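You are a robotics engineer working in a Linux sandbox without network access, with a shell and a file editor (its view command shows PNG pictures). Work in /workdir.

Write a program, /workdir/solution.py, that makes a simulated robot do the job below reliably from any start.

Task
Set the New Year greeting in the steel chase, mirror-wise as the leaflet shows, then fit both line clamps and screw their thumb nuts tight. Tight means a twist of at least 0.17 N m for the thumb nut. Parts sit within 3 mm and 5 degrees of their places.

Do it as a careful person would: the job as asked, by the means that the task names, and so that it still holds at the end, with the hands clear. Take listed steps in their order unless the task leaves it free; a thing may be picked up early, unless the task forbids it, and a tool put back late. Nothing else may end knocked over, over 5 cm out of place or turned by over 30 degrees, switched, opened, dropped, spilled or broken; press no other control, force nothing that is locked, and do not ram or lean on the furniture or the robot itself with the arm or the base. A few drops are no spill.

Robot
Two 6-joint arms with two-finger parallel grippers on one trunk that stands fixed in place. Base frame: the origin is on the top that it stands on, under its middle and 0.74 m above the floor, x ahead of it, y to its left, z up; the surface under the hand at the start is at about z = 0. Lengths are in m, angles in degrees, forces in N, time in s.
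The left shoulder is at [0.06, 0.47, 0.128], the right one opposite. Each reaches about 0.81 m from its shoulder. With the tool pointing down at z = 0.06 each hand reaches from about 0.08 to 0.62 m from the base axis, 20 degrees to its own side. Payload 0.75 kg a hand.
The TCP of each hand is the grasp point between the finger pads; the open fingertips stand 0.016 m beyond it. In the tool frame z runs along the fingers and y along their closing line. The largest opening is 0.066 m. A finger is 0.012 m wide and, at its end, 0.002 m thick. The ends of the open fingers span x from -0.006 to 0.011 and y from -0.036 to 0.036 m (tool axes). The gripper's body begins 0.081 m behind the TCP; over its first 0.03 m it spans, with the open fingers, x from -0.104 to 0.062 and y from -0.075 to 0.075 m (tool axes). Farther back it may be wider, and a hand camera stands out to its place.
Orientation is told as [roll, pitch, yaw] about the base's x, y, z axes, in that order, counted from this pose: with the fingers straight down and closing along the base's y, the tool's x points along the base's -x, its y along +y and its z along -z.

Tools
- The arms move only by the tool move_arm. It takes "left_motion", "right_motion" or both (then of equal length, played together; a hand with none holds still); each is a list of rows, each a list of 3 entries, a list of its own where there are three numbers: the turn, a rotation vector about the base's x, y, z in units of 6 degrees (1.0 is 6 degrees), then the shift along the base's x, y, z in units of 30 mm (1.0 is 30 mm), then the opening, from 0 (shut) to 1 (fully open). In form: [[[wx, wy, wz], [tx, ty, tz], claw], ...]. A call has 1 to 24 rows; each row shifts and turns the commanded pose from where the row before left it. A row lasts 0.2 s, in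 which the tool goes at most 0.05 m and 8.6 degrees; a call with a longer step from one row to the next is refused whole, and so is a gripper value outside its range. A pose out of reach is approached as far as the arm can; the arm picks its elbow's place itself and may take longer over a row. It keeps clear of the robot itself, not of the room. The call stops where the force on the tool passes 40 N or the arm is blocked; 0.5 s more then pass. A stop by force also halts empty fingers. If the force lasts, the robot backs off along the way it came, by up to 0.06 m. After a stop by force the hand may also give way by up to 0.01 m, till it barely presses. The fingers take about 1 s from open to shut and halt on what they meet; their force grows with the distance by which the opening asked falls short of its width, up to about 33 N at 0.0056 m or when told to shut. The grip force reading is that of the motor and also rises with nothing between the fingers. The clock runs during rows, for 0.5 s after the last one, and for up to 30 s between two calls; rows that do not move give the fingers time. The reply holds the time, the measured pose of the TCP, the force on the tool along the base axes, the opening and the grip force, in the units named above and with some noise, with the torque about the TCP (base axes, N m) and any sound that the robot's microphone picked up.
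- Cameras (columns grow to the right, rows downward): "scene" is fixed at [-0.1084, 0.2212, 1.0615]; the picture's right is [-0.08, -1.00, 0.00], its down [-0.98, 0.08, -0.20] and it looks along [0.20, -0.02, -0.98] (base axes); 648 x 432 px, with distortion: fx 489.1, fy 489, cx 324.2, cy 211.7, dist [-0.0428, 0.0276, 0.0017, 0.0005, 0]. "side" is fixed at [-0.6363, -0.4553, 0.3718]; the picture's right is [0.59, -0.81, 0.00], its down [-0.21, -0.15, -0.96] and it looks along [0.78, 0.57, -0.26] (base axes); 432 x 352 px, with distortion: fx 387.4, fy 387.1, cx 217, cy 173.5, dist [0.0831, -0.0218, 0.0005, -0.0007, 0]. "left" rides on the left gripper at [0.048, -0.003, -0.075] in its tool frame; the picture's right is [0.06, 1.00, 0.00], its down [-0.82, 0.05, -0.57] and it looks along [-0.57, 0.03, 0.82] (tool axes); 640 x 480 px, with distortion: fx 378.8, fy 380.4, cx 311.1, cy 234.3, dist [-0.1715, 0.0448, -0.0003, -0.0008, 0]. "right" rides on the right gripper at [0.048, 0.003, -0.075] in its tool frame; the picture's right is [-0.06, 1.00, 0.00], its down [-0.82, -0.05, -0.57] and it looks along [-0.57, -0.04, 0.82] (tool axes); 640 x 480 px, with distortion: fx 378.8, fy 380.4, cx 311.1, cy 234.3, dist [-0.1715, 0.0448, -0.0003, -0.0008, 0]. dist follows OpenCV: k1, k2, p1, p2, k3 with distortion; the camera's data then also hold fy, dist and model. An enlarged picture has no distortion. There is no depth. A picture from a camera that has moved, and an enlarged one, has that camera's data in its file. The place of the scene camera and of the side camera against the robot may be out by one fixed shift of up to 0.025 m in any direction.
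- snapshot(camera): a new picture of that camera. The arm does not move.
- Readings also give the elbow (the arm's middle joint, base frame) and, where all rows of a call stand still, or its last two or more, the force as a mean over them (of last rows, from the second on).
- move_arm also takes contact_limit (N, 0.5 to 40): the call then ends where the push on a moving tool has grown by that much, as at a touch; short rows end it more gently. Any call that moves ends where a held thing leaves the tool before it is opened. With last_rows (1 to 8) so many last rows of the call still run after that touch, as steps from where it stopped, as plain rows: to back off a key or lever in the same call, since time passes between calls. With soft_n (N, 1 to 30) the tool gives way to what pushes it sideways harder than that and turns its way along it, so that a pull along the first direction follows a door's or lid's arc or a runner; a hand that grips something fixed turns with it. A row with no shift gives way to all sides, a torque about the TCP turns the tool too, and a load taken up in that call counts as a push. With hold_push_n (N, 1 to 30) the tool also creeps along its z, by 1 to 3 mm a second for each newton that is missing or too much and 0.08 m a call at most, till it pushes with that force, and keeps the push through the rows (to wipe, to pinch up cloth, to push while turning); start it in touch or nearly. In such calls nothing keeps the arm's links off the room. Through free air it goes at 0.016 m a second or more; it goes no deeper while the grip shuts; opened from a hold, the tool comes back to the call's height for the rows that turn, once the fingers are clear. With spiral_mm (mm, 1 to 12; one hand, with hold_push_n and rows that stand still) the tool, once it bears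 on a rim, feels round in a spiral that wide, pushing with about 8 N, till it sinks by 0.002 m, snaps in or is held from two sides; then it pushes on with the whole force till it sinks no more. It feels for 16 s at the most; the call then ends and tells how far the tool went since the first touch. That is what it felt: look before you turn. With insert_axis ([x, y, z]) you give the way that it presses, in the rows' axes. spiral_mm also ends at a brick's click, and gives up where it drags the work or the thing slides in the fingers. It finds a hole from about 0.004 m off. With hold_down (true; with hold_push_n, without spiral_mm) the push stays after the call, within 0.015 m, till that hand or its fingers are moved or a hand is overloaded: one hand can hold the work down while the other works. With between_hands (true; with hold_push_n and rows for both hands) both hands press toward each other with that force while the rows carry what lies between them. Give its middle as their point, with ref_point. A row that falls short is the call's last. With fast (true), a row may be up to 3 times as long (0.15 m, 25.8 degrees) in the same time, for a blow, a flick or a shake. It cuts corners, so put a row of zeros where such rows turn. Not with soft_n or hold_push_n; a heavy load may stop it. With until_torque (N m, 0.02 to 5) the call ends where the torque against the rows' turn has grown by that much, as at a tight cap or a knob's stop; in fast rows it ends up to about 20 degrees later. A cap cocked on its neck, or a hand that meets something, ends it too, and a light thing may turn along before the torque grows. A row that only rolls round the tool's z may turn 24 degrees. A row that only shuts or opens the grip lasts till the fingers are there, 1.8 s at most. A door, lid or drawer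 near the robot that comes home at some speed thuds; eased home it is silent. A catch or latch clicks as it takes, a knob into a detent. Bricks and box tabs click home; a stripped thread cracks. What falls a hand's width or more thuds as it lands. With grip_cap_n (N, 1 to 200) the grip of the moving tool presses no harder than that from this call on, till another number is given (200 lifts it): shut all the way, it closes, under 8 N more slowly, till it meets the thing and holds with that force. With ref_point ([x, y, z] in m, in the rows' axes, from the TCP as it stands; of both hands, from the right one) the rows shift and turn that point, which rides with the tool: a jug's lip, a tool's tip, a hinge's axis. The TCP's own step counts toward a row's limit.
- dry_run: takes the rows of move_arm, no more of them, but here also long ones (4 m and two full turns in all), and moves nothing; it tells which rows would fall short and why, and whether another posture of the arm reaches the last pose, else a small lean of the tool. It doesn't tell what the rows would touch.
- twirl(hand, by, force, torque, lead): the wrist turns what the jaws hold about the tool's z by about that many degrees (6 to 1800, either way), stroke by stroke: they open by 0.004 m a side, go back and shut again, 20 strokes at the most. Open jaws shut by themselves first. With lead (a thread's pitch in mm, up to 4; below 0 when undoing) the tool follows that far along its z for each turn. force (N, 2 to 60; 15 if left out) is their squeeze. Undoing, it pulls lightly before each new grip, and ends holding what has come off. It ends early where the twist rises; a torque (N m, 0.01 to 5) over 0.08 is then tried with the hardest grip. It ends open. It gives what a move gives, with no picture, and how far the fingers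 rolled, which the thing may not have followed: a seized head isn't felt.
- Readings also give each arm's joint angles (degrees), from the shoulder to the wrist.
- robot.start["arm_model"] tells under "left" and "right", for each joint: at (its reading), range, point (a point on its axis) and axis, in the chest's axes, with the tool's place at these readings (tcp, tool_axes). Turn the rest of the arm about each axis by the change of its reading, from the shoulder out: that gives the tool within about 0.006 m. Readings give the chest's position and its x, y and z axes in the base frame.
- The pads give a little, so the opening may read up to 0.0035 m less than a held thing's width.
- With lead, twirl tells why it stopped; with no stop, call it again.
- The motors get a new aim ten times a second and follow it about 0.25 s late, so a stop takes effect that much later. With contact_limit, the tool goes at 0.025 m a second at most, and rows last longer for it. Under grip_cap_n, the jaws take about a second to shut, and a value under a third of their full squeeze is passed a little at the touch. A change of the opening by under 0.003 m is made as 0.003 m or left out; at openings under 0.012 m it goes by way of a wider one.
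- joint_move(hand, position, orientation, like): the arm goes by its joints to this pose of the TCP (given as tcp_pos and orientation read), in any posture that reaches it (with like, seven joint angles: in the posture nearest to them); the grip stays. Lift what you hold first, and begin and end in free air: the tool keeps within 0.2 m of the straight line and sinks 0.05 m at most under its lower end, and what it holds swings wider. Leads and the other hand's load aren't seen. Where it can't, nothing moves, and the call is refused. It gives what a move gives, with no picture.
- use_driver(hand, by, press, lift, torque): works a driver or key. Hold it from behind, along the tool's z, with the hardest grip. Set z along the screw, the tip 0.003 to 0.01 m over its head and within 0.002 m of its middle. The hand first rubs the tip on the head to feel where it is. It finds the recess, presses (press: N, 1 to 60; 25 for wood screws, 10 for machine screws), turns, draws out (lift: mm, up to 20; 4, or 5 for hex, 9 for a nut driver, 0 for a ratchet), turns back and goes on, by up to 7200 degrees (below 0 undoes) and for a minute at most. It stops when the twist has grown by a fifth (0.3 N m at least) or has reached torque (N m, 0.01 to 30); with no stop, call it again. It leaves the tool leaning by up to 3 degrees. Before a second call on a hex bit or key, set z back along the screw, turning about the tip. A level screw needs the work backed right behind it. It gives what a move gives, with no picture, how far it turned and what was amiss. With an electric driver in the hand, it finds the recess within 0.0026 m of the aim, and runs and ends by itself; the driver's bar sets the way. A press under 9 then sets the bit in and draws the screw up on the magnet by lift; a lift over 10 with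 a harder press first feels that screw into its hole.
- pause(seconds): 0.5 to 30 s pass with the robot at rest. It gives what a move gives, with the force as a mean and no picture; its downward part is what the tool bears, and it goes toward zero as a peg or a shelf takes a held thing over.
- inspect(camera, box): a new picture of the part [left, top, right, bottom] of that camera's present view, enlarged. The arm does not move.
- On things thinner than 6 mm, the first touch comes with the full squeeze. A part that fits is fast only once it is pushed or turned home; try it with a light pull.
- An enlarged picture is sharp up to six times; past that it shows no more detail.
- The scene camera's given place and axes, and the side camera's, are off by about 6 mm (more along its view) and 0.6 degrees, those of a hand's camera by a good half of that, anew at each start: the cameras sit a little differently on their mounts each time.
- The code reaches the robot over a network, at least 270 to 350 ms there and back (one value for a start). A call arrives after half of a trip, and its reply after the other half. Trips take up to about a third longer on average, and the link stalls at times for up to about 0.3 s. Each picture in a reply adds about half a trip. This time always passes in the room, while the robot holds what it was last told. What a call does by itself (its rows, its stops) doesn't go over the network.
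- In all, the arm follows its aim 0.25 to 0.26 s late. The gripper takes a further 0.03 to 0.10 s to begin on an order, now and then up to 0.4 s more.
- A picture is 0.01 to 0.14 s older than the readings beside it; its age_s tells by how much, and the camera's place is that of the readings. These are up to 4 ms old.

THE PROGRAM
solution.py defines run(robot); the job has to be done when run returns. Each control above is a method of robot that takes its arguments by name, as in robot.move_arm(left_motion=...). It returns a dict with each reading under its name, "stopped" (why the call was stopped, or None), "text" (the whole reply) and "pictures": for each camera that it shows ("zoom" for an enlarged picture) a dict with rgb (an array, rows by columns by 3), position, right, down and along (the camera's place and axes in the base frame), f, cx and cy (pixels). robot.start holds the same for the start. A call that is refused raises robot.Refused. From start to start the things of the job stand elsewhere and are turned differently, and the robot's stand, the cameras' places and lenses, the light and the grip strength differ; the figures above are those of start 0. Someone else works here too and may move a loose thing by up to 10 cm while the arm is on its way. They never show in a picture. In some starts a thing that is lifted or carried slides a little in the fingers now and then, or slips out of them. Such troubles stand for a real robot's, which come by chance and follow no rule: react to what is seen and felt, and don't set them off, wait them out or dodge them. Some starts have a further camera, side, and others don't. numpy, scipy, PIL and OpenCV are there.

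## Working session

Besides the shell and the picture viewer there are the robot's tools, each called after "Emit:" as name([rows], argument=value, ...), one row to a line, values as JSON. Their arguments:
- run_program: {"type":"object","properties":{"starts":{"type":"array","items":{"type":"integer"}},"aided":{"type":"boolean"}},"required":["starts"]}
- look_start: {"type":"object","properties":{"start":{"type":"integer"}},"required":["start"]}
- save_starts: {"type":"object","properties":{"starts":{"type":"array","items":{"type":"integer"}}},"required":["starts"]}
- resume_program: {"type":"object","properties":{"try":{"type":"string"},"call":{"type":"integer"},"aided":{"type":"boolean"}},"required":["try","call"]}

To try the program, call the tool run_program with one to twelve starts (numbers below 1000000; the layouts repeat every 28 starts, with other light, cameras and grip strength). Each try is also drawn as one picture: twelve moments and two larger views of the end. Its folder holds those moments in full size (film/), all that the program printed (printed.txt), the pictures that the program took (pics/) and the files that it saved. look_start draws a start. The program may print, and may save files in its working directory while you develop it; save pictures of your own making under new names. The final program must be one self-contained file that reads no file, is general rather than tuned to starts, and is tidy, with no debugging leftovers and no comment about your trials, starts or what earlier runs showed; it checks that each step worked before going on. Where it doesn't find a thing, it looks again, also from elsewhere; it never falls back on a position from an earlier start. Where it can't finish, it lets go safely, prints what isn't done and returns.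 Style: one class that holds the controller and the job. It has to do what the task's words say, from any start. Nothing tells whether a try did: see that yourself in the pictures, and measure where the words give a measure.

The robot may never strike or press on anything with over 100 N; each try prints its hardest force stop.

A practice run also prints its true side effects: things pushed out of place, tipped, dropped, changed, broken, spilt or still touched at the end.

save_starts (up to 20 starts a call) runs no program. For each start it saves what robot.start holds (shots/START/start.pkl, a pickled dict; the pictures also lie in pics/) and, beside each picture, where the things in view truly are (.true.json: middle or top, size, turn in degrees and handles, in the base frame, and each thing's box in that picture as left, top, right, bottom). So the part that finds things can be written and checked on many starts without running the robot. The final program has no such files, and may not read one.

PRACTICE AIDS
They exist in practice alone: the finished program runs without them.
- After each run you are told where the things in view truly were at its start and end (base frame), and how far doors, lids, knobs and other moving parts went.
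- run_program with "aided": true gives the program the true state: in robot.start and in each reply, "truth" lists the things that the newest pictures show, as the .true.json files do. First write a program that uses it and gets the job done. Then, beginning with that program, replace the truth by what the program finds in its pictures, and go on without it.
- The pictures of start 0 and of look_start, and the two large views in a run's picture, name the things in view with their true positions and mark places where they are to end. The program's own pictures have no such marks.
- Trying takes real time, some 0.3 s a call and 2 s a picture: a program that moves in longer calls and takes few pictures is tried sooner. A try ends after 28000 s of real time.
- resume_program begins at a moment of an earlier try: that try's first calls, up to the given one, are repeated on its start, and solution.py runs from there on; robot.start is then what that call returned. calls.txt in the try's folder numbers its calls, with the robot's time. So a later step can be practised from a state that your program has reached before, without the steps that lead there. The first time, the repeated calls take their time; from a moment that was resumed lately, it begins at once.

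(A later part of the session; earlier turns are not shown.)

```bash
cd /workdir; sed -n 278,343p src/b_core.py
```

```text
        facing = np.cross(shape.tangents, eye)[:, 2] / np.linalg.norm(eye, axis=1)
        shown = (sample(mask, pixels[None], 0)[0] > .99) & (points[:, 2] > 20)
        return Record(normals=normals, pixels=pixels + offsets[:, None] * normals, shown=shown,
                      weights=np.where(facing < -.08, shape.near, shape.weights) * shown,
                      found=np.clip(merit[best] / 8 - .4, 0, 1), contrast=np.tanh(steps[:, 1:-1][best].mean(1) / 40))

    def fit(self, picture, mask, shape, seen, expected, covariance, spans):
        """Draw an outline onto the picture's edges, starting at `seen` and held by what is expected.

        Glare makes bright things look larger, by `bloom` pixels all round; that is fitted too.
        """
        stiffness, bloom = block_diag(np.linalg.inv(covariance), 1 / .3 ** 2), 0.0
        for span in spans:
            edges = self.edges(picture, mask, shape, seen, span)
            for _ in range(3):
                errors, *nudged = [((project(picture, apply(seen, shape.points + nudge)) - edges.pixels)
                                    * edges.normals).sum(1) for nudge in np.r_[np.zeros((1, 3)), .01 * np.eye(3)]]
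                slope = (np.array(nudged) - errors).T / .01
                slope = np.c_[slope, np.cross(shape.points, slope), -edges.contrast]
                errors -= bloom * edges.contrast
                trust = edges.weights * edges.found / (1 + (errors / max(.25 * span, .5)) ** 2) ** 1.5 / .7 ** 2
                curvature = slope.T @ (slope * trust[:, None]) + stiffness
                pull = slope.T @ (trust * errors) + stiffness @ np.r_[pose_step(invert(expected) @ seen), bloom]
                change = -np.linalg.solve(curvature, pull)
                seen, bloom = seen @ step_pose(change[:6]), bloom + change[6]
        step = pose_step(invert(expected) @ seen)
        return Record(seen=seen, step=step, covariance=np.linalg.inv(curvature)[:6, :6], bloom=bloom,
                      surprise=np.sqrt(step @ stiffness[:6, :6] @ step),
                      share=edges.weights @ (edges.found * (np.abs(errors) < 1.2)) / max(edges.weights.sum(), 1e-6),
                      shown=np.average(edges.shown, weights=shape.weights))

    def likeness(self, picture, mask, kind, seen):
        """How much the top inside a fitted outline looks like that kind of piece, up to 1."""
        width, depth, top = SIZES[kind]
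        image, clear = self.overhead(picture, mask, seen @ shift(z=top), 24, .5)
        grid = np.dstack(np.meshgrid(*[np.arange(-24, 25) * .5] * 2))
        if kind in GLYPHS:
            # The face is bright and the shoulder below it dark; the walls between them are left out.
            eye = invert(seen)[:3, 3] - (0, 0, top - RELIEF)
            drop = RELIEF * eye[:2] / eye[2]
            face, *walls = [glyph_picture(kind, part * drop, 24, .5) for part in (0, .5, 1)]
            shoulder = (np.abs(grid - drop) < (width / 2 - .9, depth / 2 - .9)).all(2)
            inside = (face > .7) | shoulder & (np.max(walls, 0) < face + .2)
        elif kind == "nut":
            inside = np.abs(np.linalg.norm(grid, axis=2) - 7.5) < 3
        else:
            inside = (np.abs(grid) < (width / 2 - 1, depth / 2 - 1)).all(2)
        inside &= clear > .99
        if inside.sum() < 80:
            return 0.0
        colours = image[inside] + 12
        if kind in GLYPHS:
            return np.nan_to_num(np.corrcoef(np.log(colours[:, :2].sum(1)), face[inside])[0, 1])
        red, green, blue = colours.T
        if kind == "clamp":
            return np.mean((blue > 1.12 * red) & (blue > .98 * green))
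        return np.mean(~is_felt(colours) & (colours.min(1) > .75 * colours.max(1)))

    def track(self, picture, thing, reach=0.0, angles=(0,), least=.6):
        """Measure a thing, if need be after a search round where it is expected; tells if it is there."""
        expected, slope = self.expect(picture.arm, thing)
        mask, seen, spans = self.unhidden(picture, self.top(thing)), expected, (5, 3, 2, 2)
        if reach:
            cell = 2.0 if thing is self.chase else .7
            seen = expected @ self.peaks(*self.search(picture, mask, expected, thing.kind, reach, angles, cell),
                                         cell, 1)[0][1]
```

```bash
cd /workdir; sed -n 1,380p src/c_job.py
```

```text
    # ------------------------------------------------------------------ finding the things

    def outside(self, point):
        """How far a point lies outside the area of the trays and the chase, beyond which tall things may stand."""
        if len(self.area) < 3:
            return np.inf
        return max(-cv2.pointPolygonTest(cv2.convexHull(np.float32(self.area)), tuple(point[:2]), True), 0)

    def look_from(self, arm, goal):
        arm.claw = arm.claw if self.held(arm) else FULL_OPENING
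        with suppress(self.Blocked, self.robot.Refused):
            self.travel(arm, goal)
            self.move(arm, goal, rest=1)
        return self.look(arm)

    def view(self, arm, point, height=105.0, twist=0.0):
        """A picture with a point of the table well before the hand's camera, or None."""
        heading = bearing(point[:2] - arm.shoulder[:2]) + twist
        for swing in (0, 60, -60, 120, -120):
            for back in (45, 10, 110):
                goal = shift(*point[:2], height) @ turn("z", heading + swing) @ shift(-back) @ DOWN
                if self.outside(goal[:3, 3]) < 25 and self.reaches(arm, goal):
                    return self.look_from(arm, goal)
        return None

    def best_view(self, goals):
        """A picture from one of some poses, each given with its cost, by whichever arm gets there best."""
        option = self.best(Record(arm=arm, poses=[goal], cost=cost) for goal, cost in goals for arm in self.arms)
        return option and self.look_from(option.arm, *option.poses)

    def nearest_arm(self, point):
        return min(self.arms, key=lambda arm: distances(point, arm.shoulder[:2]))

    def note_felt(self, picture):
        """Mark the points of the table where a picture shows the felt of a tray."""
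        points = apply(invert(self.camera(picture)), np.c_[TABLE, np.full(len(TABLE), FELT)])
        pixels = project(picture, points)[None]
        shown = (sample(self.unhidden(picture), pixels, 0)[0] > .99) & (points[:, 2] > 20)
        felt = np.float32(shown & is_felt(sample(cv2.blur(picture.image, (5, 5)), pixels)[0]))
        self.felt |= cv2.blur(felt.reshape(GRID.shape[1:]), (3, 3)).ravel() > .5
        self.area = np.unique(np.r_[self.area, TABLE[self.felt]], axis=0)

    def overviews(self):
        """Wide pictures of the table: the fixed camera's first, then the hands' from the side and from above."""
        for arm in self.arms:
            self.park(arm)
        yield self.as_picture(self.robot.snapshot(camera="scene")["pictures"]["scene"])
        for arm in self.arms:
            self.move(arm, shift(250, 400 * arm.side, 220) @ turn("z", -90 * arm.side) @ DOWN, rest=1)
            yield self.look(arm)
            self.park(arm)
        for arm in self.arms if len(self.area) else ():
            yield self.view(arm, self.area.mean(0), 180)

    def find_chase(self, arm=None):
        """Look for the chase all over the table, and make sure of it from close by."""
        for picture in filter(None, self.overviews()):
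            self.note_felt(picture)
            origin = shift(250)
            scores = self.search(picture, self.unhidden(picture), invert(self.camera(picture)) @ origin, "chase",
                                 300, range(0, 360, 5), 2.5)
            for score, place in self.peaks(*scores, 2.5, 3, 60):
                middle = (origin @ place)[:3, 3]
                if score - self.outside(middle) / 300 > .33:
                    self.restart(self.chase, origin @ place, spread((25, 25, .2), (.05, .05, 6)))
                    if self.close_in(arm or self.nearest_arm(middle)):
                        return
        raise self.Setback("the chase is not to be found")

    def close_in(self, arm):
        """Measure the chase from three sides, and with it the errors of an arm and its camera."""
        seen = 0
        for height, twist, reach in ((130, 0, 60), (80, 35, 8), (70, -30, 8)):
            picture = self.view(arm, self.where(self.chase)[:3, 3], height, twist)
            if not picture:
                return False
            if not seen and not self.held(arm):
                self.track_fingers(picture)
            if not self.track(picture, self.chase, reach, range(-15, 16, 3) if reach > 10 else (-2, 0, 2)):
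                break
            self.note_felt(picture)
            self.area = np.r_[self.area, apply(self.where(self.chase), box_corners(self.chase.size))[:4, :2]]
            seen += 1
        arm.calibrated = seen > 1
        return arm.calibrated

    def sight_chase(self, picture):
        """Measure the chase, which a touch or another hand may have shifted."""
        before = self.where(self.chase)
        self.loosen(self.chase, spread((.7, .7, .02), (.005, .005, .3)))
        if not self.track(picture, self.chase, 8, (-3, 0, 3)):
            self.loosen(self.chase, spread((30, 30, .02), (.005, .005, 10)))
            if not self.track(picture, self.chase, 130, range(-45, 46, 3), .7):
                self.rise(picture.arm)
                if not self.close_in(picture.arm):
                    self.find_chase(picture.arm)
                raise self.Setback("the chase was lost from sight")
        if np.linalg.norm(difference(self.where(self.chase), before) / spread(8, 4)) > 1:
            raise self.Setback("the chase has moved")

    def adopt(self, find, thing=None):
        """Take a find for the present pose of a thing, or for a new thing."""
        sigma = spread((4, 4, .3 if find.on_felt else 2), (.2, .2, 4))
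        if thing is None:
            thing = self.new_thing(find.kind, find.pose, sigma)
        else:
            repeat = REPEATS.get(find.kind, 360)
            turned = wrap(bearing(self.where(thing)[:3, 0]) - bearing(find.pose[:3, 0]))
            self.restart(thing, find.pose @ turn("z", repeat * round(turned / repeat)), sigma)
        thing.merit, thing.on_felt = find.merit, find.on_felt
        return thing

    def take_stock(self, picture, centre, reach):
        """Note the pieces that stand in the trays round a point; gives what looks like a missing one elsewhere."""
        strays = []
        for find in self.spot(picture, centre, reach):
            there = [thing for thing in self.things if thing is not self.chase
                     and distances(self.where(thing)[:3, 3], find.pose[:2, 3]) < 11]
            if not there and find.on_felt:
                self.adopt(find)
            elif not there and find.kind in self.missing() and find.merit > (.35 if find.kind == "space" else .5):
                strays.append(Record(kind=find.kind, pose=find.pose, sides=SIZES[find.kind][:2]))
            elif there and there[0].carrier is None and there[0].merit < find.merit:
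                if there[0].kind != find.kind:
                    self.forget(there.pop(0))
                self.adopt(find, *there[:1])
        return strays

    def forget(self, thing):
        self.things = [other for other in self.things if other is not thing]
        for step in self.steps:
            step.thing = None if step.thing is thing else step.thing

    def lose(self, thing):
        """Give a thing up; it is to be looked for where it was, and along the way that it was carried."""
        now = self.where(thing)[:3, 3]
        if thing.on_felt and thing.carrier is None:
            self.vacated.append(now)
        carried = any(thing.carrier is arm for arm in self.arms)
        self.last_seen = list(np.linspace(now, thing.origin[:3, 3] if carried else now, 6)[:, :2])
        self.forget(thing)

    def missing(self):
        """The kinds of piece of which fewer are known than the job needs."""
        needed, known = [step.kind for step in self.steps], [thing.kind for thing in self.things]
        return sorted({kind for kind in needed if known.count(kind) < needed.count(kind)})

    def survey(self):
        """Make sure that no piece is missing; a second search looks from another side."""
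        if not (self.sweep(0) or self.sweep(70)):
            raise self.Setback("not to be found: " + ", ".join(self.missing()))
        self.last_seen = []

    def sweep(self, twist):
        """Look over the table until no piece is missing: where one was lost, the trays, then round them."""
        unseen, lost, examined = np.ones(len(TABLE), bool), self.last_seen, []
        centre = lost[2] if lost else self.tool(max(self.arms, key=lambda arm: not arm.parked))[:2, 3]
        while self.missing():
            gaps = distances(TABLE, TABLE[self.felt])
            if lost:
                gaps = np.minimum(gaps + 30, distances(TABLE, lost) - 70)
            gaps = np.minimum(gaps, distances(TABLE, self.where(self.chase)[:2, 3]) / 2 + 30)
            rings = np.where(unseen, np.ceil(np.maximum(gaps - 10, 0) / 50), np.inf)
            if rings.min() > 3:
                return False
            first = np.argmin(rings * 2000 + distances(TABLE, centre))
            centre = TABLE[(rings == rings[first]) & (distances(TABLE, TABLE[first]) < 85)].mean(0)
            unseen[first] = False
            picture = self.view(self.nearest_arm(centre), centre, twist=twist)
            if not picture:
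                unseen &= distances(TABLE, [centre, TABLE[first]]) > 40
                continue
            strays = self.take_stock(picture, centre, 90)
            self.note_felt(picture)
            points = apply(invert(self.camera(picture)), np.c_[TABLE, np.full(len(TABLE), 25)])
            clear = sample(cv2.erode(self.unhidden(picture), np.ones((61, 61)), borderValue=0),
                           project(picture, points)[None], 0)[0]
            unseen &= (clear < .99) | (distances(TABLE, centre) > 80)
            if lost or rings.min() > 0:
                strays += [patch for kind in self.missing() for patch in self.patches(picture, kind, centre, 105)]
                for stray in strays:
                    place = stray.pose[:3, 3]
                    if stray.kind in self.missing() and self.outside(place) < 130 and distances(place, examined) > 15:
                        self.rescue(stray.kind, place)
                        examined.append(place[:2])
        return True

    def orient_symmetric(self):
        """Take pieces that look the same both ways to stand the way round that their neighbours do."""
        others = [thing for thing in self.loose() if thing.kind in GLYPHS and thing.kind not in REPEATS]
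        for thing in self.loose():
            if thing.on_felt and REPEATS.get(thing.kind) == 180:
                nearest = min(others + [self.chase],
                              key=lambda other: distances(self.where(other)[:3, 3], self.where(thing)[:2, 3]))
                if self.where(thing)[:3, 0] @ self.where(nearest)[:3, 0] < 0:
                    thing.pose.value = thing.pose.value @ turn("z", 180)

    # ------------------------------------------------------------------ picking up

    @staticmethod
    def grasp(step, heading, tilt, room):
        """The tool's pose in the frame of a piece, with the fingertips `room` away from its neighbour in the line."""
        width, _, top = SIZES[step.kind]
        along = 6.0 if step.kind == "clamp" else -step.line.way * max(6 + room - width / 2, 0)
        corner = 5 * np.sin(abs(tilt) * DEGREE) * (step.kind == "clamp")
        return (shift(along, 0, top - GRIP_DEPTHS[step.kind] + corner)
                @ hand_pose(heading, tilt, (0, 0, TIP[2]) if step.kind == "nut" else TIP))

    @staticmethod
    def span(thing, grasp):
        """A thing's width between the fingers."""
        return thing.size[0] if thing.kind == "nut" else np.abs(grasp[:2, 1]) @ thing.size[:2]

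    def crowding(self, thing, grasp, pose):
        """How far the open hand would reach into other things when it grasps a thing that is at `pose`."""
        half = self.span(thing, grasp) / 2 + 5
        fingers = [(x, side * (half + y), z) for x, z, thick in FINGER_HULL for y in (0, thick) for side in (-1, 1)]
        points = apply(pose @ grasp, np.r_[fingers, BODY])
        points, worst = points[points[:, 2] < 36], 0.0
        for other in self.things:
            if other is not thing:
                inside = other.size * (.5, .5, 0) + 2 - np.abs(apply(invert(self.where(other)), points))
                inside[:, 2] = 2 * (self.top(other) + 1.5 - points[:, 2])
                worst = inside.min(1).max(initial=worst)
        return worst

    def destination(self, arm, step, grasp):
        """A step's place in the chase; a nut goes there turned so that the arm's wrist is straight."""
        if step.kind != "nut":
            return step.place
        pose = self.where(self.chase) @ step.place
        return step.place @ turn("z", bearing(pose[:3, 3] - arm.shoulder) - bearing(-(pose @ grasp)[:3, 0]))

    def grips(self, step, things, headings):
        """All ways to take one of these things, each with what it costs."""
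        tilts = [0] if step.kind == "nut" else [0, 8, -8, 16, -16, 24, -24, 32, -32]
        for thing, heading, tilt in product(things, range(0, 360, 30) if step.kind == "nut" else headings, tilts):
            grasp = self.grasp(step, heading, tilt, 2 if thing.on_felt else 5)
            cost = abs(tilt) / 8 + (tilt < 0) * .3 + self.crowding(thing, grasp, self.where(thing)) + thing.misses
            for arm in self.arms:
                yield Record(arm=arm, thing=thing, grasp=grasp, cost=cost)

    def transfer(self, grip, target, cost=0.0):
        """The option of taking a thing by a grip and bringing it to `target`."""
        return Record(arm=grip.arm, thing=grip.thing, grasp=grip.grasp, target=target, cost=grip.cost + cost,
                      poses=[self.where(grip.thing) @ grip.grasp, target @ grip.grasp])

    def free_places(self, near):
        """The nearest places in the trays that have been emptied, well apart."""
        taken, free = [self.where(thing)[:2, 3] for thing in self.loose() if thing.kind != "lump"], []
        for place in sorted(self.vacated, key=lambda place: distances(place, near[:2])):
            if distances(place, taken) > 32:
                taken.append(place[:2])
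                free.append(shift(*place[:2], FELT))
        return free[:4]

    def fetch(self, step):
        """Pick up a piece for a step; one that no grip takes to its place is first stood elsewhere."""
        self.survey()
        self.orient_symmetric()
        things = [step.thing] if step.thing else [thing for thing in self.loose() if thing.kind == step.kind]
        chase = self.where(self.chase)
        option = self.best(self.transfer(grip, chase @ self.destination(grip.arm, step, grip.grasp))
                           for grip in self.grips(step, things, (0, 180)))
        if option:
            self.pick(option.arm, option.thing, option.grasp)
            if step.kind == "space" and option.arm.opening > DEPTH:
                self.put_back(option.arm)
                self.lose(option.thing)
                self.rescue(step.kind, self.where(option.thing)[:3, 3], lying=True)
                raise self.Setback("the space lay on its side")
            step.thing = option.thing
            return option.arm
        places = self.free_places((chase @ step.place)[:3, 3])[:2]
        option = self.best(self.transfer(grip, place @ turn("z", bearing(chase[:3, 0])))
                           for grip in self.grips(step, things, (0, 90, 180, 270)) for place in places)
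        if option:
            self.carry(option)
        raise self.Setback(f"no grip takes the {step.kind} straight to its place")

    def confirm(self, arm, thing):
        """Make sure from close by that a thing is what and where it is thought to be."""
        picture, before = self.look(arm), self.where(thing)
        finds = [find for find in self.spot(picture, before[:3, 3], 16) if find.kind == thing.kind]
        if finds:
            self.adopt(min(finds, key=lambda find: distances(find.pose[:3, 3], before[:2, 3])), thing)
        if not finds or not self.track(picture, thing):
            self.lose(thing)
            self.take_stock(picture, before[:3, 3], 110)
            raise self.Setback(f"the {thing.kind} is not where it was")
        if np.linalg.norm(difference(self.where(thing), before) / spread(15, 15)) > 1:
            raise self.Setback(f"the {thing.kind} has been moved")

    def arrive(self, arm, goal, slack):
        """Bring the open hand down to within `slack` of `goal`, going up again if it lands on something."""
        for _ in range(4):
            self.descend(arm, goal, [0])
            error = (invert(goal) @ self.tool(arm))[:3, 3]
            if (np.abs(error) < slack).all():
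                return
            if error[2] < -3.5:
                self.move(arm, shift(z=8 - error[2]) @ goal)
        raise self.Setback("the fingers do not get into place")

    def pick(self, arm, thing, grasp):
        arm.claw = self.span(thing, grasp) + 11
        self.travel(arm, self.where(thing) @ grasp)
        self.descend(arm, self.where(thing) @ grasp, [30])
        if thing.kind == "lump":
            self.descend(arm, self.where(thing) @ grasp, [22])
            self.fumbled = (self.where(thing) @ grasp)[:3, 1]
            self.arrive(arm, self.where(thing) @ grasp, (2.5, 2.5, 2 if thing.settled else 9))
        else:
            self.confirm(arm, thing)
            self.descend(arm, self.where(thing) @ grasp, [GRIP_DEPTHS[thing.kind] + 5])
            thing.misses += 1
            if not self.track(self.look(arm), thing):
                raise self.Setback(f"the {thing.kind} has been moved")
            self.arrive(arm, self.where(thing) @ grasp, (2, 2.5, 2 if thing.kind in GLYPHS else 1.3))
            self.track(self.look(arm), thing)
        self.grip(arm, 0)
        if arm.opening < 6 or abs(arm.opening - self.span(thing, grasp)) > (12 if thing.kind == "lump" else 3):
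            raise self.Setback(f"the fingers did not take the {thing.kind} squarely")
        thing.misses, thing.origin, self.fumbled = 0, self.where(thing), np.zeros(3)
        if thing.on_felt:
            self.vacated.append(thing.origin[:3, 3])
        # The pads centre the piece between them and square it up.
        pose = invert(grasp)
        pose[:3, 3] = (invert(self.tool(arm)) @ thing.origin)[:3, 3] * (1, 0, 1) + pose[:3, 3] * (0, 1, 0)
        self.restart(thing, pose, spread((1, .3, .8), (.6, 1.5, .5)), arm)

    def release(self, arm, pose, carrier=None):
        """Let go of what the hand holds, which then rests at `pose`."""
        thing = self.held(arm)
        thing.on_felt = abs(pose[2, 3] - FELT) < 1 and not carrier and thing.kind != "lump"
        self.restart(thing, pose, spread((1.5, .7, .4), (.5, .5, 1)), carrier)
        self.grip(arm, arm.opening + 12)

    def set_down(self, arm, pose):
        goal = pose @ invert(self.held(arm).pose.value)
        self.travel(arm, goal)
        self.descend(arm, goal, [25, 8])
        self.move(arm, shift(z=-1) @ goal, pace=3)
        self.release(arm, pose)
        self.rise(arm)

    def put_back(self, arm):
        """Stand what the hand holds on the emptied place nearest to where it came from."""
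        origin, grasp = self.held(arm).origin, invert(self.held(arm).pose.value)
        places = [place @ turn("z", bearing(origin[:3, 0])) for place in self.free_places(origin[:3, 3])]
        self.set_down(arm, next((place for place in places if self.reaches(arm, place @ grasp)), origin))

    def carry(self, option):
        self.pick(option.arm, option.thing, option.grasp)
        self.set_down(option.arm, option.target)

    # ------------------------------------------------------------------ pieces that have fallen

    def size_up(self, kind, place, lying):
        """Look straight down on a stray piece, which shows its outline however it lies; gives it as a lump."""
        plumb = shift(19, 0, 65) @ hand_pose(0, -20, (0, 0, 0))
        for _ in range(3):
            picture = self.best_view((shift(*place[:2]) @ turn("z", side) @ plumb, 0) for side in range(0, 360, 30))
            if not picture:
                return None
            strays = ([] if lying else self.take_stock(picture, place, 30)) + self.patches(picture, kind, place, 50)
            if not strays:
                return None
            stray = min(strays[::-1], key=lambda stray: distances(stray.pose[:3, 3], place[:2]) // 10)
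            place, before = stray.pose[:3, 3], place
            if distances(place, before[:2]) < 9:
                break
        pose = shift(*place[:2]) @ turn("z", bearing(stray.pose[:3, 0]))
        floor = max(self.surfaces(picture, self.unhidden(picture), shift(z=8) @ pose, (*stray.sides, 14)))
        lump = self.new_thing("lump", shift(z=floor) @ pose, spread(2, 3), (*stray.sides, 18.0))
        lump.piece, lump.settled = kind, False
        lump.picture = Record(**{**vars(picture), "place": self.camera(picture)})
        return lump

    def lump_grips(self, lump, side, heading, tilt):
```

```bash
cd /workdir; sed -n 381,724p src/c_job.py; cat src/d_run.py
```

```text
        """Take a lump low down, where the picture shows clear ground for the fingers."""
        low = 2.5 if self.where(lump)[2, 3] > FELT + 1 else 4.0
        grasp = turn("z", side) @ shift(z=low + 5 * np.sin(abs(tilt) * DEGREE)) @ hand_pose(heading, tilt)
        goal, half, picture = self.where(lump) @ grasp, self.span(lump, grasp) / 2, lump.picture
        tips = [[(x, way * (half + y), TIP[2] - 5) for x in range(-3, 12, 2) for y in (4, 6, 8, 10)] for way in (-1, 1)]
        ground = sample(picture.image, project(picture, apply(invert(picture.place) @ goal, tips))) + 12
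        cost = (min(np.log(ground).std(1).max() * 12, 3) + 3 * self.crowding(lump, grasp, self.where(lump))
                + 3 * abs(self.fumbled @ goal[:3, 1]))
        return [Record(arm=arm, thing=lump, grasp=grasp, cost=cost) for arm in self.arms if half < 27]

    def removals(self, lump):
        """Ways to take a lump to an emptied place, lying across the arm's reach so that it is easy to turn."""
        places = self.free_places(self.where(lump)[:3, 3])
        for side, tilt in product((0, 90, 180, 270), (0, 15, -15, 30, -30)):
            for grip, place in product(self.lump_grips(lump, side, 0, tilt), places):
                across = bearing(place[:3, 3] - grip.arm.shoulder) + 90 * (lump.piece not in ("clamp", "nut"))
                cost = abs(tilt) / 10 + self.span(lump, grip.grasp) / 20
                cost += 2 * lump.settled * (distances(place[:3, 3], self.where(lump)[:2, 3]) < 20)
                for target in (place @ turn("z", across + swing) for swing in (0, 180)):
                    yield self.transfer(grip, target, cost + 3 * self.crowding(lump, grip.grasp, target))

    def pattern(self, lump, side):
        """How patterned one side of a type is that lies in a tray; only its face is not plain."""
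        pose = self.where(lump) @ turn("z", side)
        picture = self.best_view((pose @ turn("z", 180 + swing) @ shift(-back, 0, 65) @ DOWN, abs(swing) / 20 + cost)
                                 for swing in (0, 25, -25) for back, cost in ((70, 0), (35, 1)))
        if not picture:
            return .07
        length, width = np.roll(lump.size[:2], side // 90)
        end = [[(length / 2, y * width, z) for y in np.linspace(-.3, .3, 15)] for z in range(3, 12)]
        colours = sample(picture.image, project(picture, apply(invert(self.camera(picture)) @ pose, end)))
        return np.log(colours.sum(2) + 36).std(1).mean()

    def tops(self, lump):
        """The sides of a lump that may come up, as angles from its length."""
        if lump.piece not in GLYPHS:
            return (0, 180) if lump.piece == "space" else (90, 270)
        patterns = {}
        for side in (0, 180, 90, 270) if lump.size[0] < lump.size[1] + 3 else (0, 180):
            if max(patterns.values(), default=0) < .15:
                patterns[side] = self.pattern(lump, side)
        return [side for side, pattern in patterns.items() if pattern > max(patterns.values()) - .03]

    def turnings(self, lump):
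        """Ways to tip a lump over its lower edge, with the hand leaning one way first and then the other."""
        for side in self.tops(lump):
            edge = shift(np.roll(lump.size[:2], side // 90)[0] / 2) @ turn("z", -side)
            for heading, tilt, by in ((0, -35, 79), (0, -30, 72), (180, 43, 79), (180, 40, 72)):
                for grip, swing in product(self.lump_grips(lump, side, heading, tilt), range(0, 360, 30)):
                    target = self.where(lump) @ turn("z", swing) @ shift(7) @ turn("y", -by) @ edge
                    yield self.transfer(grip, target, (79 - by) / 4 + 3 * self.crowding(lump, grip.grasp, target))

    def rescue(self, kind, place, lying=False):
        """Take a stray piece to an emptied place in a tray, and turn it there until it stands upright."""
        for moves in range(8):
            lump = self.size_up(kind, place, lying)
            if not lump:
                return
            step, lump.settled = self.steps[self.done], moves > 0
            if kind == step.kind == "nut" and distances(self.in_chase(lump)[:3, 3], step.place[:2, 3]) < 4:
                self.forget(lump)
                step.thing = self.new_thing(kind, step.place, spread(1, 1))
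                self.restart(step.thing, shift(z=-1.5) @ step.place, spread((.3, .3, 3), (1, 1, .1)), self.chase)
                raise self.Setback("the nut is on its stud already")
            turning = lump.settled and self.best(self.turnings(lump))
            option = turning or self.best(self.removals(lump))
            if option:
                self.carry(option)
            self.lose(lump)
            if not option:
                return
            place, lying = option.target[:3, 3], lying and not turning

    # ------------------------------------------------------------------ putting in place

    def holding(self, arm, place):
        """The tool's pose that brings what it holds to a place in the chase."""
        return self.where(self.chase) @ place @ invert(self.held(arm).pose.value)

    def sight_held(self, arm):
        """Measure the chase and the piece in the fingers, which may have slid."""
        picture, thing = self.look(arm), self.held(arm)
        self.loosen(thing, spread((.2, .05, .2), (.1, .4, .1)))
        expected = self.expect(arm, thing)[0]
        scores = self.search(picture, self.unhidden(picture, self.top(thing)), expected, thing.kind, 10, (-4, 0, 4), .7)
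        (score, place), middle = self.peaks(*scores, .7, 1)[0], len(scores[0]) // 2
        if score < scores[0][middle - 1:middle + 2, middle - 1:middle + 2].max() + .08:
            seen = self.track(picture, thing)
        else:
            self.loosen(thing, spread((3, .2, 3), (.5, 6, .5)))
            seen = self.track(picture, thing, 10, (-4, 0, 4))
        self.sight_chase(picture)
        return seen

    def thread(self, arm, place, edge, depth):
        """Lower the held piece toward `place` till its foot is `depth` below an edge, feeling for the way in."""
        thing = self.held(arm)
        self.move(arm, self.holding(arm, shift(z=edge - 5.5 - place[2, 3]) @ place), pace=3)
        if self.in_chase(thing)[2, 3] > edge - depth:
            felt = self.play(arm, [arm.aim] * 2, hold_push_n=4, spiral_mm=3, insert_axis=[0, 0, -1])
            if not felt["stopped"]:
                arm.goal = self.tool(arm)
                self.start_afresh(arm)
            if self.in_chase(thing)[2, 3] > edge - depth:
                raise self.Setback(f"the {thing.kind} does not go in")

    def approach(self, arm, place, clear):
        """Carry the held piece to `clear` millimetres above a place in the chase."""
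        self.travel(arm, self.holding(arm, place))
        for height in (clear + 18, clear + 6):
            self.descend(arm, self.holding(arm, place), [height])
            self.sight_held(arm)
        self.descend(arm, self.holding(arm, place), [clear])

    def line_end(self, step):
        """How far the part of a line that is set before a step reaches, counted toward its closed end."""
        if not step.before:
            return SLOT_END
        return step.line.way * self.in_chase(step.before.thing)[0, 3] - step.before.thing.size[0] / 2

    def set_type(self, arm, step):
        """Lower a type into the slot behind its neighbour and slide it up to its place."""
        thing, way = step.thing, step.line.way
        short = max(way * step.place[0, 3] + thing.size[0] / 2 - self.line_end(step), 0) + 5
        entry = shift(-way * short) @ step.place
        self.approach(arm, entry, CHASE_TOP - SLOT_FLOOR + 4)
        self.thread(arm, entry, CHASE_TOP, 2.5)
        push = 0.0
        for _ in range(5):
            self.move(arm, self.holding(arm, shift(way * push) @ step.place), pace=2.5)
            short = way * (step.place - self.in_chase(thing))[0, 3]
            if short < .5 or push >= 7:
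                break
            push = min(push + short, 7)
        self.release(arm, shift(self.in_chase(thing)[0, 3], step.line.y, SLOT_FLOOR), self.chase)

    def fit_clamp(self, arm, step):
        """Thread a clamp over its stud and lower it into the slot, which is tighter than the hole.

        Leaning toward an outer corner and drawn that way against the stud, its foot is over the slot's middle.
        """
        def leaning(side, pull, height):
            return (step.place @ shift(CLAMP_HOLE + pull, side * pull, height - SLOT_FLOOR)
                    @ turn("y", 2.3) @ turn("x", -2.3 * side) @ shift(-CLAMP_HOLE))

        self.approach(arm, leaning(0, 0, SLOT_FLOOR), STUD_TOP - SLOT_FLOOR + 4)
        self.thread(arm, leaning(0, 0, SLOT_FLOOR), STUD_TOP, 3)
        for side in (1, -1):
            if self.in_chase(step.thing)[2, 3] > CHASE_TOP - 1.8:
                self.move(arm, *[self.holding(arm, leaning(side, 2, height))
                                 for height in (CHASE_TOP + 5, SLOT_FLOOR + 2)], pace=2)
        if self.in_chase(step.thing)[2, 3] > CHASE_TOP - 1.8:
            self.thread(arm, step.place, CHASE_TOP, 1.8)
        self.move(arm, self.holding(arm, shift(z=.5) @ step.place), pace=1)
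        self.release(arm, step.place, self.chase)

    def start_nut(self, arm, step):
        """Put a nut on its stud and give it its first turn."""
        place = self.destination(arm, step, invert(step.thing.pose.value))
        self.approach(arm, place, STUD_TOP - NUT_START + 4)
        self.thread(arm, place, STUD_TOP, 1.3)
        self.sight_held(arm)
        if np.linalg.norm((self.in_chase(step.thing) - place)[:3, 3]) > 2:
            raise self.Setback("the nut does not sit on its stud")
        self.restart(step.thing, shift(z=-.4) @ place, spread((.3, .3, 1), (1, 1, .1)), self.chase)
        with suppress(self.Blocked):
            self.roll(arm, max(-self.free_arc(arm, step.thing)[0], 30))
        self.grip(arm, arm.opening + 12)

    def check(self, arm, step):
        """See that a piece that has just been let go sits in its place; the next type will close a small gap."""
        thing = step.thing
        self.move(arm, shift(z=32) @ arm.goal)
        picture = self.look(arm)
        self.sight_chase(picture)
        if not (self.track(picture, thing) or self.track(picture, thing, 4, (-3, 0, 3))):
            self.move(arm, shift(z=20) @ arm.goal)
            if not self.track(self.look(arm), thing, 4, (-3, 0, 3)):
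                self.confirm(arm, thing)
                self.restart(thing, self.in_chase(thing), spread(.5, .5), self.chase)
        follower = next((other.kind for other in self.steps if other.before is step), None)
        along = {"clamp": 1.5, None: 2.5}.get(follower, 8)
        if (np.abs(pose_step(invert(step.place) @ self.in_chase(thing))) > spread((along, 1.5, 2), 4)).any():
            raise self.Setback(f"the {step.kind} does not sit in its place")

    # ------------------------------------------------------------------ screwing

    def over_nut(self, arm, nut, heading, inset=.5):
        """The pose for gripping a nut on its stud, `inset` farther onto the pads than the tool's axis."""
        foot = self.where(nut)[:3, 3]
        tips = max(foot[2] + 2, NUT_SEAT + 3)
        heading += bearing(foot - arm.shoulder)
        return shift(*foot[:2], tips + TIP[2]) @ turn("z", heading) @ DOWN @ shift(-inset)

    def free_arc(self, arm, nut):
        """The headings between which a hand can roll over a nut without meeting the robot itself."""
        nearer = shift(*self.where(nut)[:2, 3] * -5 / np.hypot(*self.where(nut)[:2, 3]))
        free = [side for side in range(-160, 161, 10) if self.reaches(arm, nearer @ self.over_nut(arm, nut, side))]
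        arc = max(np.split(free or [0], np.flatnonzero(np.diff(free) > 10) + 1), key=len)
        return arc[0], arc[-1]

    def roll(self, arm, degrees):
        """Turn a gripped nut down along its thread; tells whether it met resistance."""
        poses = [arm.aim @ turn("z", degrees * part) @ shift(z=PITCH * degrees * part / 360)
                 for part in np.linspace(0, 1, int(degrees / 14) + 2)[1:]]
        stopped = self.play(arm, poses, until_torque=.13)["stopped"]
        arm.goal = self.tool(arm)
        return bool(stopped)

    def take_nut(self, arm, nut, *how):
        """Grip a nut on its stud, clear of the clamp."""
        arm.claw, goal = nut.size[0] + 11, self.over_nut(arm, nut, *how)
        if distances(goal[:3, 3], self.tool(arm)[:2, 3]) > 15:
            self.travel(arm, goal)
        self.move(arm, shift(z=goal[2, 3] + 24 - arm.goal[2, 3]) @ arm.goal)
        self.jump(arm, shift(z=24) @ goal)
        self.descend(arm, goal, [10])
        picture = self.look(arm)
        self.sight_chase(picture)
        self.loosen(nut, spread((.05, .05, .7), .05))
        if not self.track(picture, nut, 4, least=.4) and self.in_chase(nut)[2, 3] > NUT_START - 2:
            self.confirm(arm, nut)
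            raise self.Setback("the nut is not on its stud")
        self.arrive(arm, self.over_nut(arm, nut, *how), (1.5, 2, 1.6))
        self.grip(arm, 0)
        if abs(arm.opening - nut.size[0]) > 3:
            raise self.Setback("the fingers did not take the nut squarely")

    def wring(self, arm, inset):
        """Turn on in small steps till the nut is well over tight or the pads slip; gives the greatest twist."""
        twists = []
        for _ in range(24):
            aim = arm.aim @ shift(inset) @ turn("z", 4) @ shift(-inset)
            reply = self.play(arm, [aim] * 4)
            twists.append(-np.dot(reply[arm.name + "_ft_torque"], arm.reading[:3, 2]))
            if twists[-1] > NUT_TORQUE + .15 or max(twists[:-10], default=0) > NUT_TORQUE:
                break
        arm.goal = self.tool(arm)
        return max(twists)

    def room_to_screw(self, nut):
        """The arm that is to screw a nut down, and the headings at which its strokes end and begin."""
        for arm in sorted(self.arms, key=lambda arm: self.strain(arm, self.over_nut(arm, nut, 0)) + arm.parked):
            last, first = self.free_arc(arm, nut)
            if first - last >= 100:
                return arm, last, first
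        raise self.Setback("no hand has room to turn the nut")

    def screw_nut(self, nut):
        """Run a nut down stroke by stroke, then tighten it; the last twist is always a forward one."""
        arm, last, first = self.room_to_screw(nut)
        seated = tight = False
        for _ in range(30):
            self.take_nut(arm, nut, *(((first + last) / 2 + 45, 3.0) if seated else (first,)))
            low = self.in_chase(nut)[2, 3] < NUT_SEAT + 2.2
            try:
                if seated:
                    tight, seated = low and self.wring(arm, 3.0) > NUT_TORQUE + .07, False
                else:
                    seated = self.roll(arm, first - last) and low
                    nut.pose.value = shift(z=0 if seated else PITCH * (last - first) / 360) @ nut.pose.value
            except self.Blocked:
                here = wrap(bearing(-arm.goal[:3, 0]) - bearing(arm.goal[:3, 3] - arm.shoulder))
                last, first = max((last, here - 30), (here + 10, first), key=lambda arc: arc[1] - arc[0])
            self.grip(arm, nut.size[0] + 11)
            if tight:
                return
            if first - last < 70:
                break
        raise self.Setback("the nut does not come tight")

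    # ------------------------------------------------------------------ the job

    def carry_out(self, step):
        if not (step.kind == "nut" and step.thing and step.thing.carrier is self.chase):
            arm = next((arm for arm in self.arms if self.held(arm)), None) or self.fetch(step)
            step.thing.misses += 1
            if step.thing.misses > 3:
                self.put_back(arm)
                raise self.Setback(f"the {step.kind} needs a new grip")
            {"clamp": self.fit_clamp, "nut": self.start_nut}.get(step.kind, self.set_type)(arm, step)
        if step.kind == "nut":
            self.screw_nut(step.thing)
        else:
            self.check(arm, step)

    def recover(self):
        """Get both hands into free air, with nothing in them but a piece that is on its way to the chase."""
        for arm in self.arms:
            thing = self.held(arm)
            if thing and arm.opening < 6:
                self.lose(thing)
            elif thing and all(step.thing is not thing for step in self.steps):
                self.put_back(arm)
            elif not thing and not arm.claw:
                self.grip(arm, arm.opening + 11)
            self.rise(arm)
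        for thing in self.loose():
            if thing.kind == "lump":
                self.lose(thing)

    def persist(self, action, *arguments):
        """Do something, starting it anew after each setback, up to a limit."""
        setback = None
        for _ in range(10):
            try:
                if setback:
                    self.recover()
                return action(*arguments)
            except (self.Setback, self.robot.Refused) as reason:
                if setback and str(reason) == str(setback) and "to be found" in str(reason):
                    break
                setback = reason
        raise self.Setback(str(setback))

    def prepare(self):
        self.find_chase()
        for arm in self.arms:
            if not arm.calibrated and not self.close_in(arm):
                raise self.Setback(f"the {arm.name} hand's camera does not see the chase")
        self.survey()

    def withdraw(self):
        """Put down whatever is still held and take both hands away."""
        for arm in self.arms:
            if self.held(arm):
                self.put_back(arm)
        for arm in sorted(self.arms, key=lambda arm: arm.parked):
            self.park(arm)

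    def run(self):
        try:
            self.persist(self.prepare)
            for step in self.steps[self.done:]:
                self.persist(self.carry_out, step)
                self.done += 1
            print("The greeting is set, both clamps are fitted and both nuts are tight.")
        except self.Setback as reason:
            print(f"Stopped, because {reason}. Not done:",
                  ", ".join(f"{step.kind} of line {step.number}" for step in self.steps[self.done:]))
            self.persist(self.recover)
        self.persist(self.withdraw)


def run(robot):
    Typesetter(robot).run()
```

```bash
cd /workdir; cat dev/exp15.py; cat dev/n.sh; cat dev/build.sh; cat dev/tail2.py; ls runs/032_start5; for s in 5 8 12 13; do echo "== $s"; grep -E "DROP|LUMP|SETBACK|STEP" runs/032_start$s/notes.txt | cut -c1-170 | tail -14; done
```

```text
# forced drops inside the job: the first carry of chosen steps ends in a drop
LIMIT=25
_approach=Dev.approach
DROPPED=set()
def approach(self,arm,place,clear):
    rng=np.random.default_rng(int(abs(self.robot.start['left_tcp_pos'][0])*1e4)+self.done*7+int(abs(self.robot.start['pictures']['scene']['f'])*10))
    if self.done in CHOSEN and self.done not in DROPPED:
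        DROPPED.add(self.done);self.make_room(arm);self.rise(arm)
        goal=self.holding(arm,place);goal=shift(z=CARRY-goal[2,3])@goal
        P=self.path(arm,arm.aim,self.command_for(arm,goal),28)
        rows=[self.row(arm,difference(b,a)) for a,b in zip(P,P[1:])][:24]
        k=int(rng.uniform(.75 if self.done==6 else .1,.99)*len(rows))
        for r in rows[k:]: r[2]=.5
        self.take_readings(self.robot.move_arm(**{arm.name+'_motion':rows}))
        arm.goal=self.tool(arm);arm.aim=P[len(rows)];note('DROP',self.held(arm).kind,k,len(rows))
        self.grip(arm,0)
    _approach(self,arm,place,clear)
Dev.approach=approach
CHOSEN={0,2,5,7,13}
_carry_out=Dev.carry_out
def carry_out(self,step):
    if self.done>=STOP_AT: raise RuntimeError('enough')
    _carry_out(self,step)
Dev.carry_out=carry_out
STOP_AT=99;CHOSEN={0,6,7,13,15}
#!/bin/bash
# n.sh RUN from to [width]
awk -F'[][ ]' -v a=$2 -v b=$3 '$2>=a && $2<=b' /workdir/runs/$1/notes.txt | cut -c1-${4:-170}
#!/bin/bash
# build.sh [RUN CALL] : dev build (EXP=file appends an experiment);  build.sh final : clean build
cd /workdir
if [ "$1" = final ]; then cat src/a_head.py src/b_core.py src/c_job.py src/d_run.py > solution.py
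else cat src/a_head.py src/b_core.py src/c_job.py dev/tail2.py $EXP > solution.py
  [ -n "$1" ] && sed -i "s/^RESUME=None/RESUME=('$1',$2)/" solution.py; fi
python -m py_compile solution.py
# ======================= dev only
import pickle, json, time, traceback, glob, os
np.set_printoptions(precision=1, suppress=True, linewidth=200)
RESUME=None
LIMIT=10
NOTES=[];SPY=None;FITS=[];SETBACKS=[];SAVES={};DEPTHS=[0]
def note(*a):
    NOTES.append(f'[{SPY.n} {SPY.t:.0f}s] '+' '.join(str(x) for x in a))
def six(T):
    v=pose_step(T); v[3:]/=DEGREE; return v
class Spy:
    def __init__(s, robot):
        s.r=robot; s.start=robot.start; s.Refused=robot.Refused; s.log={}; s.t=0; s.n=RESUME[1] if RESUME else 0; s.last=s.start; s.truth=s.start.get('truth'); s.pics=[]; s.truths={}
    def __getattr__(s, name):
        def call(**kw):
            s.n+=1
            try: r=getattr(s.r,name)(**kw)
            except s.Refused as e:
                s.log[s.n]=(name,kw,e.args); note('REFUSED',name,e); raise
            s.t=r.get('time_s',s.t)
            if 'left_opening' in r: s.last=r
            if name=='snapshot': s.pics.append(s.n); s.truth=r.get('truth'); s.truths[s.n]=s.truth
            s.log[s.n]=(name,kw,{k:v for k,v in r.items() if k not in('pictures','truth','text')})
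            if r.get('stopped'): note('STOP',r['stopped'][:90])
            odd=[l[:200] for l in r.get('text','').split('\n') if not l.startswith(('left_','right_','chest','time_s','taken','stopped','every row')) and 'joints allow' not in l and l]
            if odd: note('TEXT',[o[:110] for o in odd])
            return r
        return call
NAMES={'blank':'space','h':'H','a':'A','p':'P','y':'Y','star':'star','two':'2','nought':'0','seven':'7','line':'clamp','steel':'chase'}
def truth_list(T):
    out=[]
    for t in T or []:
        w=t['name'].split();k=NAMES.get(w[0]) or NAMES.get(w[1],t['name'])
        out.append((k,shift(*np.array(t['centre'])*1e3)@turn('z',t['yaw']),t.get('tilt',0)))
    return out
def near_truth(p):
    T=[(distances(q[:3,3],p[:2]),k,q[:3,3],t) for k,q,t in truth_list(SPY.truth) if k!='chase']
    return 'true {1} {2} tilt {3}'.format(*min(T,key=lambda x:x[0])) if T else ''
class Dev(Typesetter):
    class Setback(Exception):
        def __init__(s,*a):
            super().__init__(*a); note('SETBACK',*a); SETBACKS.append(f'{SPY.n}:{str(a[0])[:50]}')
    class Blocked(Setback): pass
    def fit(self, picture, mask, shape, seen, expected, covariance, spans):
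        f=super().fit(picture, mask, shape, seen, expected, covariance, spans)
        kind=[k for k,v in self.shapes.items() if v is shape]
        self.lastfit=f;self.lastlike=1
        if spans[0]!=4: FITS.append(dict(call=getattr(picture,'call',0),kind=kind[0] if kind else 'fingers',start=seen,expected=expected,cov=covariance,seen=f.seen,share=f.share,shown=f.shown,surprise=f.surprise,spans=spans,op=picture.arm.opening if picture.arm else 0,mask=cv2.imencode('.png',(mask*255).astype(np.uint8))[1]))
        return f
    def likeness(self,*a):
        self.lastlike=super().likeness(*a); return self.lastlike
    def look(self, arm):
        p=super().look(arm); p.call=SPY.n; FITS.append(dict(call=p.call,kind='camera',arm=arm.name,tool=self.tool(arm),seat=arm.seat.value,op=arm.opening,chase=self.where(self.chase))); return p
    def track(self, picture, thing, *a, **k):
        g=super().track(picture, thing, *a, **k); f=self.lastfit
        note('   track',thing.kind,'held' if thing.carrier is picture.arm else '','OK' if g else 'FAIL',f'sh {f.share:.2f} vis {f.shown:.2f} like {self.lastlike:.2f} surp {f.surprise:.1f}',f.step/spread(1,1))
        return g
    def track_fingers(self,p):
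        g=super().track_fingers(p); note('   fingers',g,p.arm.seat.value[:3,3]); return g
    def spot(self,p,c,r):
        f=super().spot(p,c,r); note('   spot',np.array(c[:2]),r,' '.join(f'{x.kind}:{x.merit:.2f}@{x.pose[0,3]:.0f},{x.pose[1,3]:.0f},{x.pose[2,3]:.0f}/{bearing(x.pose[:3,0]):.0f}' for x in f)); return f
    def best(self,options):
        o=super().best(options)
        if not o: note(' NO PLAN')
        elif hasattr(o,'thing'): note(' plan',o.arm.name,o.thing.kind,f'cost {o.cost:.1f} head {bearing(-o.grasp[:3,0]):.0f} tilt {np.degrees(np.arcsin(o.grasp[2,0])):.0f}',o.poses[0][:2,3],*(('->',o.target[:3,3],'J',*[np.degrees(self.joints_for(o.arm,p))[3:].round() for p in o.poses]) if o.thing.kind=='lump' else ()))
        return o
    def size_up(self,kind,place,*a):
        l=super().size_up(kind,place,*a);note(' LUMP',kind,place[:2],*((six(self.where(l))[[0,1,2,5]],l.size[:2]) if l else ('none',)),near_truth(place));return l
    def pattern(self,l,side):
        b=super().pattern(l,side);note('  black',side,round(b,2));return b
    def state(self,tag,arm):
        th=self.held(arm);r=SPY.last;C=self.where(self.chase)
        note('  '+tag,six(self.in_chase(th)) if th else '','err',C[:3,:3].T@(self.tool(arm)-arm.goal)[:3,3],'F',C[:3,:3].T@r[arm.name+'_ft_force'],'op',round(arm.opening,1))
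    def pick(self,arm,thing,grasp):
        super().pick(arm,thing,grasp); note('  picked',(thing.pose.value-invert(grasp))[:3,3],'op',round(arm.opening,1),'N',SPY.last[arm.name+'_grip_force'])
    def arrive(self,arm,goal,*a):
        n=SPY.n
        try: super().arrive(arm,goal,*a)
        finally: note('  arrive',(invert(goal)@self.tool(arm))[:3,3],'calls',SPY.n-n)
    def approach(self,arm,*a):
        super().approach(arm,*a); self.state('above',arm)
    def thread(self,arm,*a):
        n=SPY.n
        try: super().thread(arm,*a)
        finally: self.state(f'sunk/{SPY.n-n}',arm)
    def release(self,arm,*a):
        self.state('release',arm); super().release(arm,*a)
    def check(self,arm,step):
        try: super().check(arm,step)
        finally:
            if step.thing: note('  PLACED',step.kind,six(invert(step.place)@self.in_chase(step.thing)),'chase',six(self.where(self.chase))[[0,1,5]])
    def roll(self,arm,deg):
        r=super().roll(arm,deg); note('  roll',r,'j',np.degrees(arm.joints[5]).round(),'T',round(-np.dot(SPY.last[arm.name+'_ft_torque'],arm.reading[:3,2]),2),'op',round(arm.opening,1)); return r
    def free_arc(self,arm,nut):
        n=len(NOTES);r=super().free_arc(arm,nut);del NOTES[n:];note('  ARC',arm.name,r);return r
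    def take_nut(self,arm,nut,*a):
        super().take_nut(arm,nut,*a); note('  NUT',self.in_chase(nut)[:3,3].round(1),'chase',six(self.where(self.chase))[[0,1,5]])
    def wring(self,arm,*a):
        n=SPY.n;r=super().wring(arm,*a)
        note('  WRING',round(r,2),' '.join(f"{-np.dot(SPY.log[k][2][arm.name+'_ft_torque'],arm.reading[:3,2]):.2f}/{SPY.log[k][2][arm.name+'_opening']*1e3:.1f}" for k in range(n+1,SPY.n+1))); return r
    def save(self):
        SAVES[SPY.n]=pickle.dumps({k:v for k,v in vars(self).items() if k not in('robot','shapes','lastfit','prepare')})
    def carry_out(self,step):
        if len(SETBACKS)>LIMIT: raise RuntimeError('too many setbacks')
        self.save(); note('STEP',self.done,step.kind); super().carry_out(step)
    def screw_nut(self,step):
        self.save(); super().screw_nut(step)
def run(robot):
    global SPY
    SPY=Spy(robot); job=None; t0=time.process_time()
    try:
        if RESUME:
            job=Dev.__new__(Dev); vars(job).update(pickle.loads(pickle.load(open(f'/workdir/runs/{RESUME[0]}/log.pkl','rb'))['saves'][RESUME[1]]))
            job.robot=SPY; job.shapes={k:shape_of(k) for k in SIZES}; job.prepare=lambda:None
            for a in job.arms:
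                if not hasattr(a,'mount'):
                    a.lag=np.zeros(6)
                    a.mount=invert(a.reading)@job.as_picture(SPY.snapshot(camera=a.name)['pictures'][a.name]).place
        else: job=Dev(SPY)
        job.run()
    except Exception:
        note(traceback.format_exc()); print(traceback.format_exc()[-300:])
    SPY.snapshot(camera='scene')
    T=truth_list(SPY.truth);C=[p for k,p,_ in T if k=='chase']
    if C and job:
        C=C[0].copy();C[2,3]=0;worst=[]
        for s in job.steps[:-2]:
            E=[(np.linalg.norm((d:=invert(s.place@shift(z=SIZES[s.kind][2]/2))@invert(C)@p)[:3,3]),abs(wrap(bearing(d[:3,0]))),t) for k,p,t in T if k==s.kind]
            e=min(E) if E else (99,0,0); worst.append(e)
        note('TRUTH',' '.join(f'{s.kind}:{e[0]:.1f}/{e[1]:.0f}/{e[2]}' for s,e in zip(job.steps,worst)))
        print('worst',np.max(worst,0))
    open('notes.txt','w').write('\n'.join(NOTES)+'\n'); pickle.dump(dict(log=SPY.log,fits=FITS,pics=SPY.pics,saves=SAVES,truths=SPY.truths),open('log.pkl','wb'))
    print('cpu',round(time.process_time()-t0),'setbacks',SETBACKS[:12])
calls.txt
film
film.png
log.pkl
notes.txt
pics
printed.txt
solution.py
== 5
[384 580s] STEP 5 Y
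[408 611s] STEP 6 space
[420 626s] DROP space 5 6
[421 627s] SETBACK the space slipped out
[421 627s] STEP 6 space
[429 639s]  LUMP space [259.7 126.8] none true space [259. 129.  21.] tilt 90
[690 1091s]  LUMP space [306.3 120.6] none true space [259. 129.  21.] tilt 90
[950 1550s] SETBACK not to be found: space
[950 1550s] STEP 6 space
[962 1574s]  LUMP space [256.2 127.3] none true space [259. 129.  21.] tilt 90
[1016 1655s]  LUMP space [442.  201.7] none true clamp [348. 322.  13.] tilt 0
[1255 2068s]  LUMP space [305.9 120.2] none true space [259. 129.  21.] tilt 90
[1513 2518s] SETBACK not to be found: space
[1513 2518s] SETBACK not to be found: space
== 8
[809 1342s]  LUMP space [277.7 140.1] none true Y [272.  72.  20.] tilt 0
[833 1382s]  LUMP space [301.7  39.6] [310.1  52.    0.  -61.5] [17.1 16.8] true space [308.  54.   5.] tilt 90
[1006 1682s]  LUMP space [249.5 -14.4] none true space [251.  -3.  18.] tilt 0
[1075 1817s]  LUMP space [303.2  51.6] [309.2  52.3   0.  -61.5] [17.1 16.1] true space [308.  54.   5.] tilt 90
[1120 1889s]  LUMP space [ 439.1 -135.8] none true clamp [ 361. -166.   13.] tilt 0
[1141 1922s]  LUMP space [317.6  41.2] [310.2  52.7   0.  -61.5] [17.1 16.8] true space [308.  54.   5.] tilt 90
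[1178 1976s]  LUMP space [280.6 130.7] none true Y [272.  72.  20.] tilt 0
[1242 2090s]  LUMP space [204.7 -42.4] none true space [251.  -3.  18.] tilt 0
[1281 2162s] SETBACK the left arm does not get there
[1282 2163s] SETBACK the left arm does not get there
[1286 2168s]  LUMP space [505.8  61.4] none true space [308.  54.   5.] tilt 90
[1297 2193s]  LUMP space [504.6 187.5] none true clamp [362. 301.  13.] tilt 0
[1351 2297s] SETBACK not to be found: space
[1351 2297s] SETBACK not to be found: space
== 12
[359 563s] SETBACK the space does not go in
[359 563s] STEP 6 space
[366 574s] SETBACK the space needs a new grip
[366 574s] STEP 6 space
[386 605s] SETBACK the space does not go in
[386 605s] STEP 6 space
[396 623s] SETBACK the space does not go in
[396 623s] STEP 6 space
[406 651s] SETBACK the space does not go in
[406 651s] STEP 6 space
[413 661s] SETBACK the space needs a new grip
[413 661s] STEP 6 space
[433 692s] SETBACK the space does not go in
[433 692s] SETBACK the space does not go in
== 13
[179 292s]  LUMP space [284.9  -7.3] none true space [286. -11.  21.] tilt 147
[291 493s]  LUMP space [469.6 140.3] none true clamp [327. 249.  13.] tilt 0
[340 591s]  LUMP space [ 451.3 -200.2] none true clamp [ 337. -224.   13.] tilt 0
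[440 796s]  LUMP space [284. -11.] none true space [286. -11.  21.] tilt 147
[639 1169s] SETBACK not to be found: space
[639 1169s] STEP 0 space
[650 1190s]  LUMP space [285.2  -7.4] none true space [286. -11.  21.] tilt 147
[803 1457s]  LUMP space [466.6 141.3] none true clamp [327. 249.  13.] tilt 0
[914 1677s]  LUMP space [291.8  -9.2] none true space [286. -11.  21.] tilt 147
[931 1711s]  LUMP space [440.3  13.4] none true space [286. -11.  21.] tilt 147
[1053 1925s]  LUMP space [445.9  72.2] none true space [286. -11.  21.] tilt 147
[1111 2037s]  LUMP space [355.1 117.5] none true clamp [327. 249.  13.] tilt 0
[1147 2112s] SETBACK not to be found: space
[1147 2112s] SETBACK not to be found: space
```

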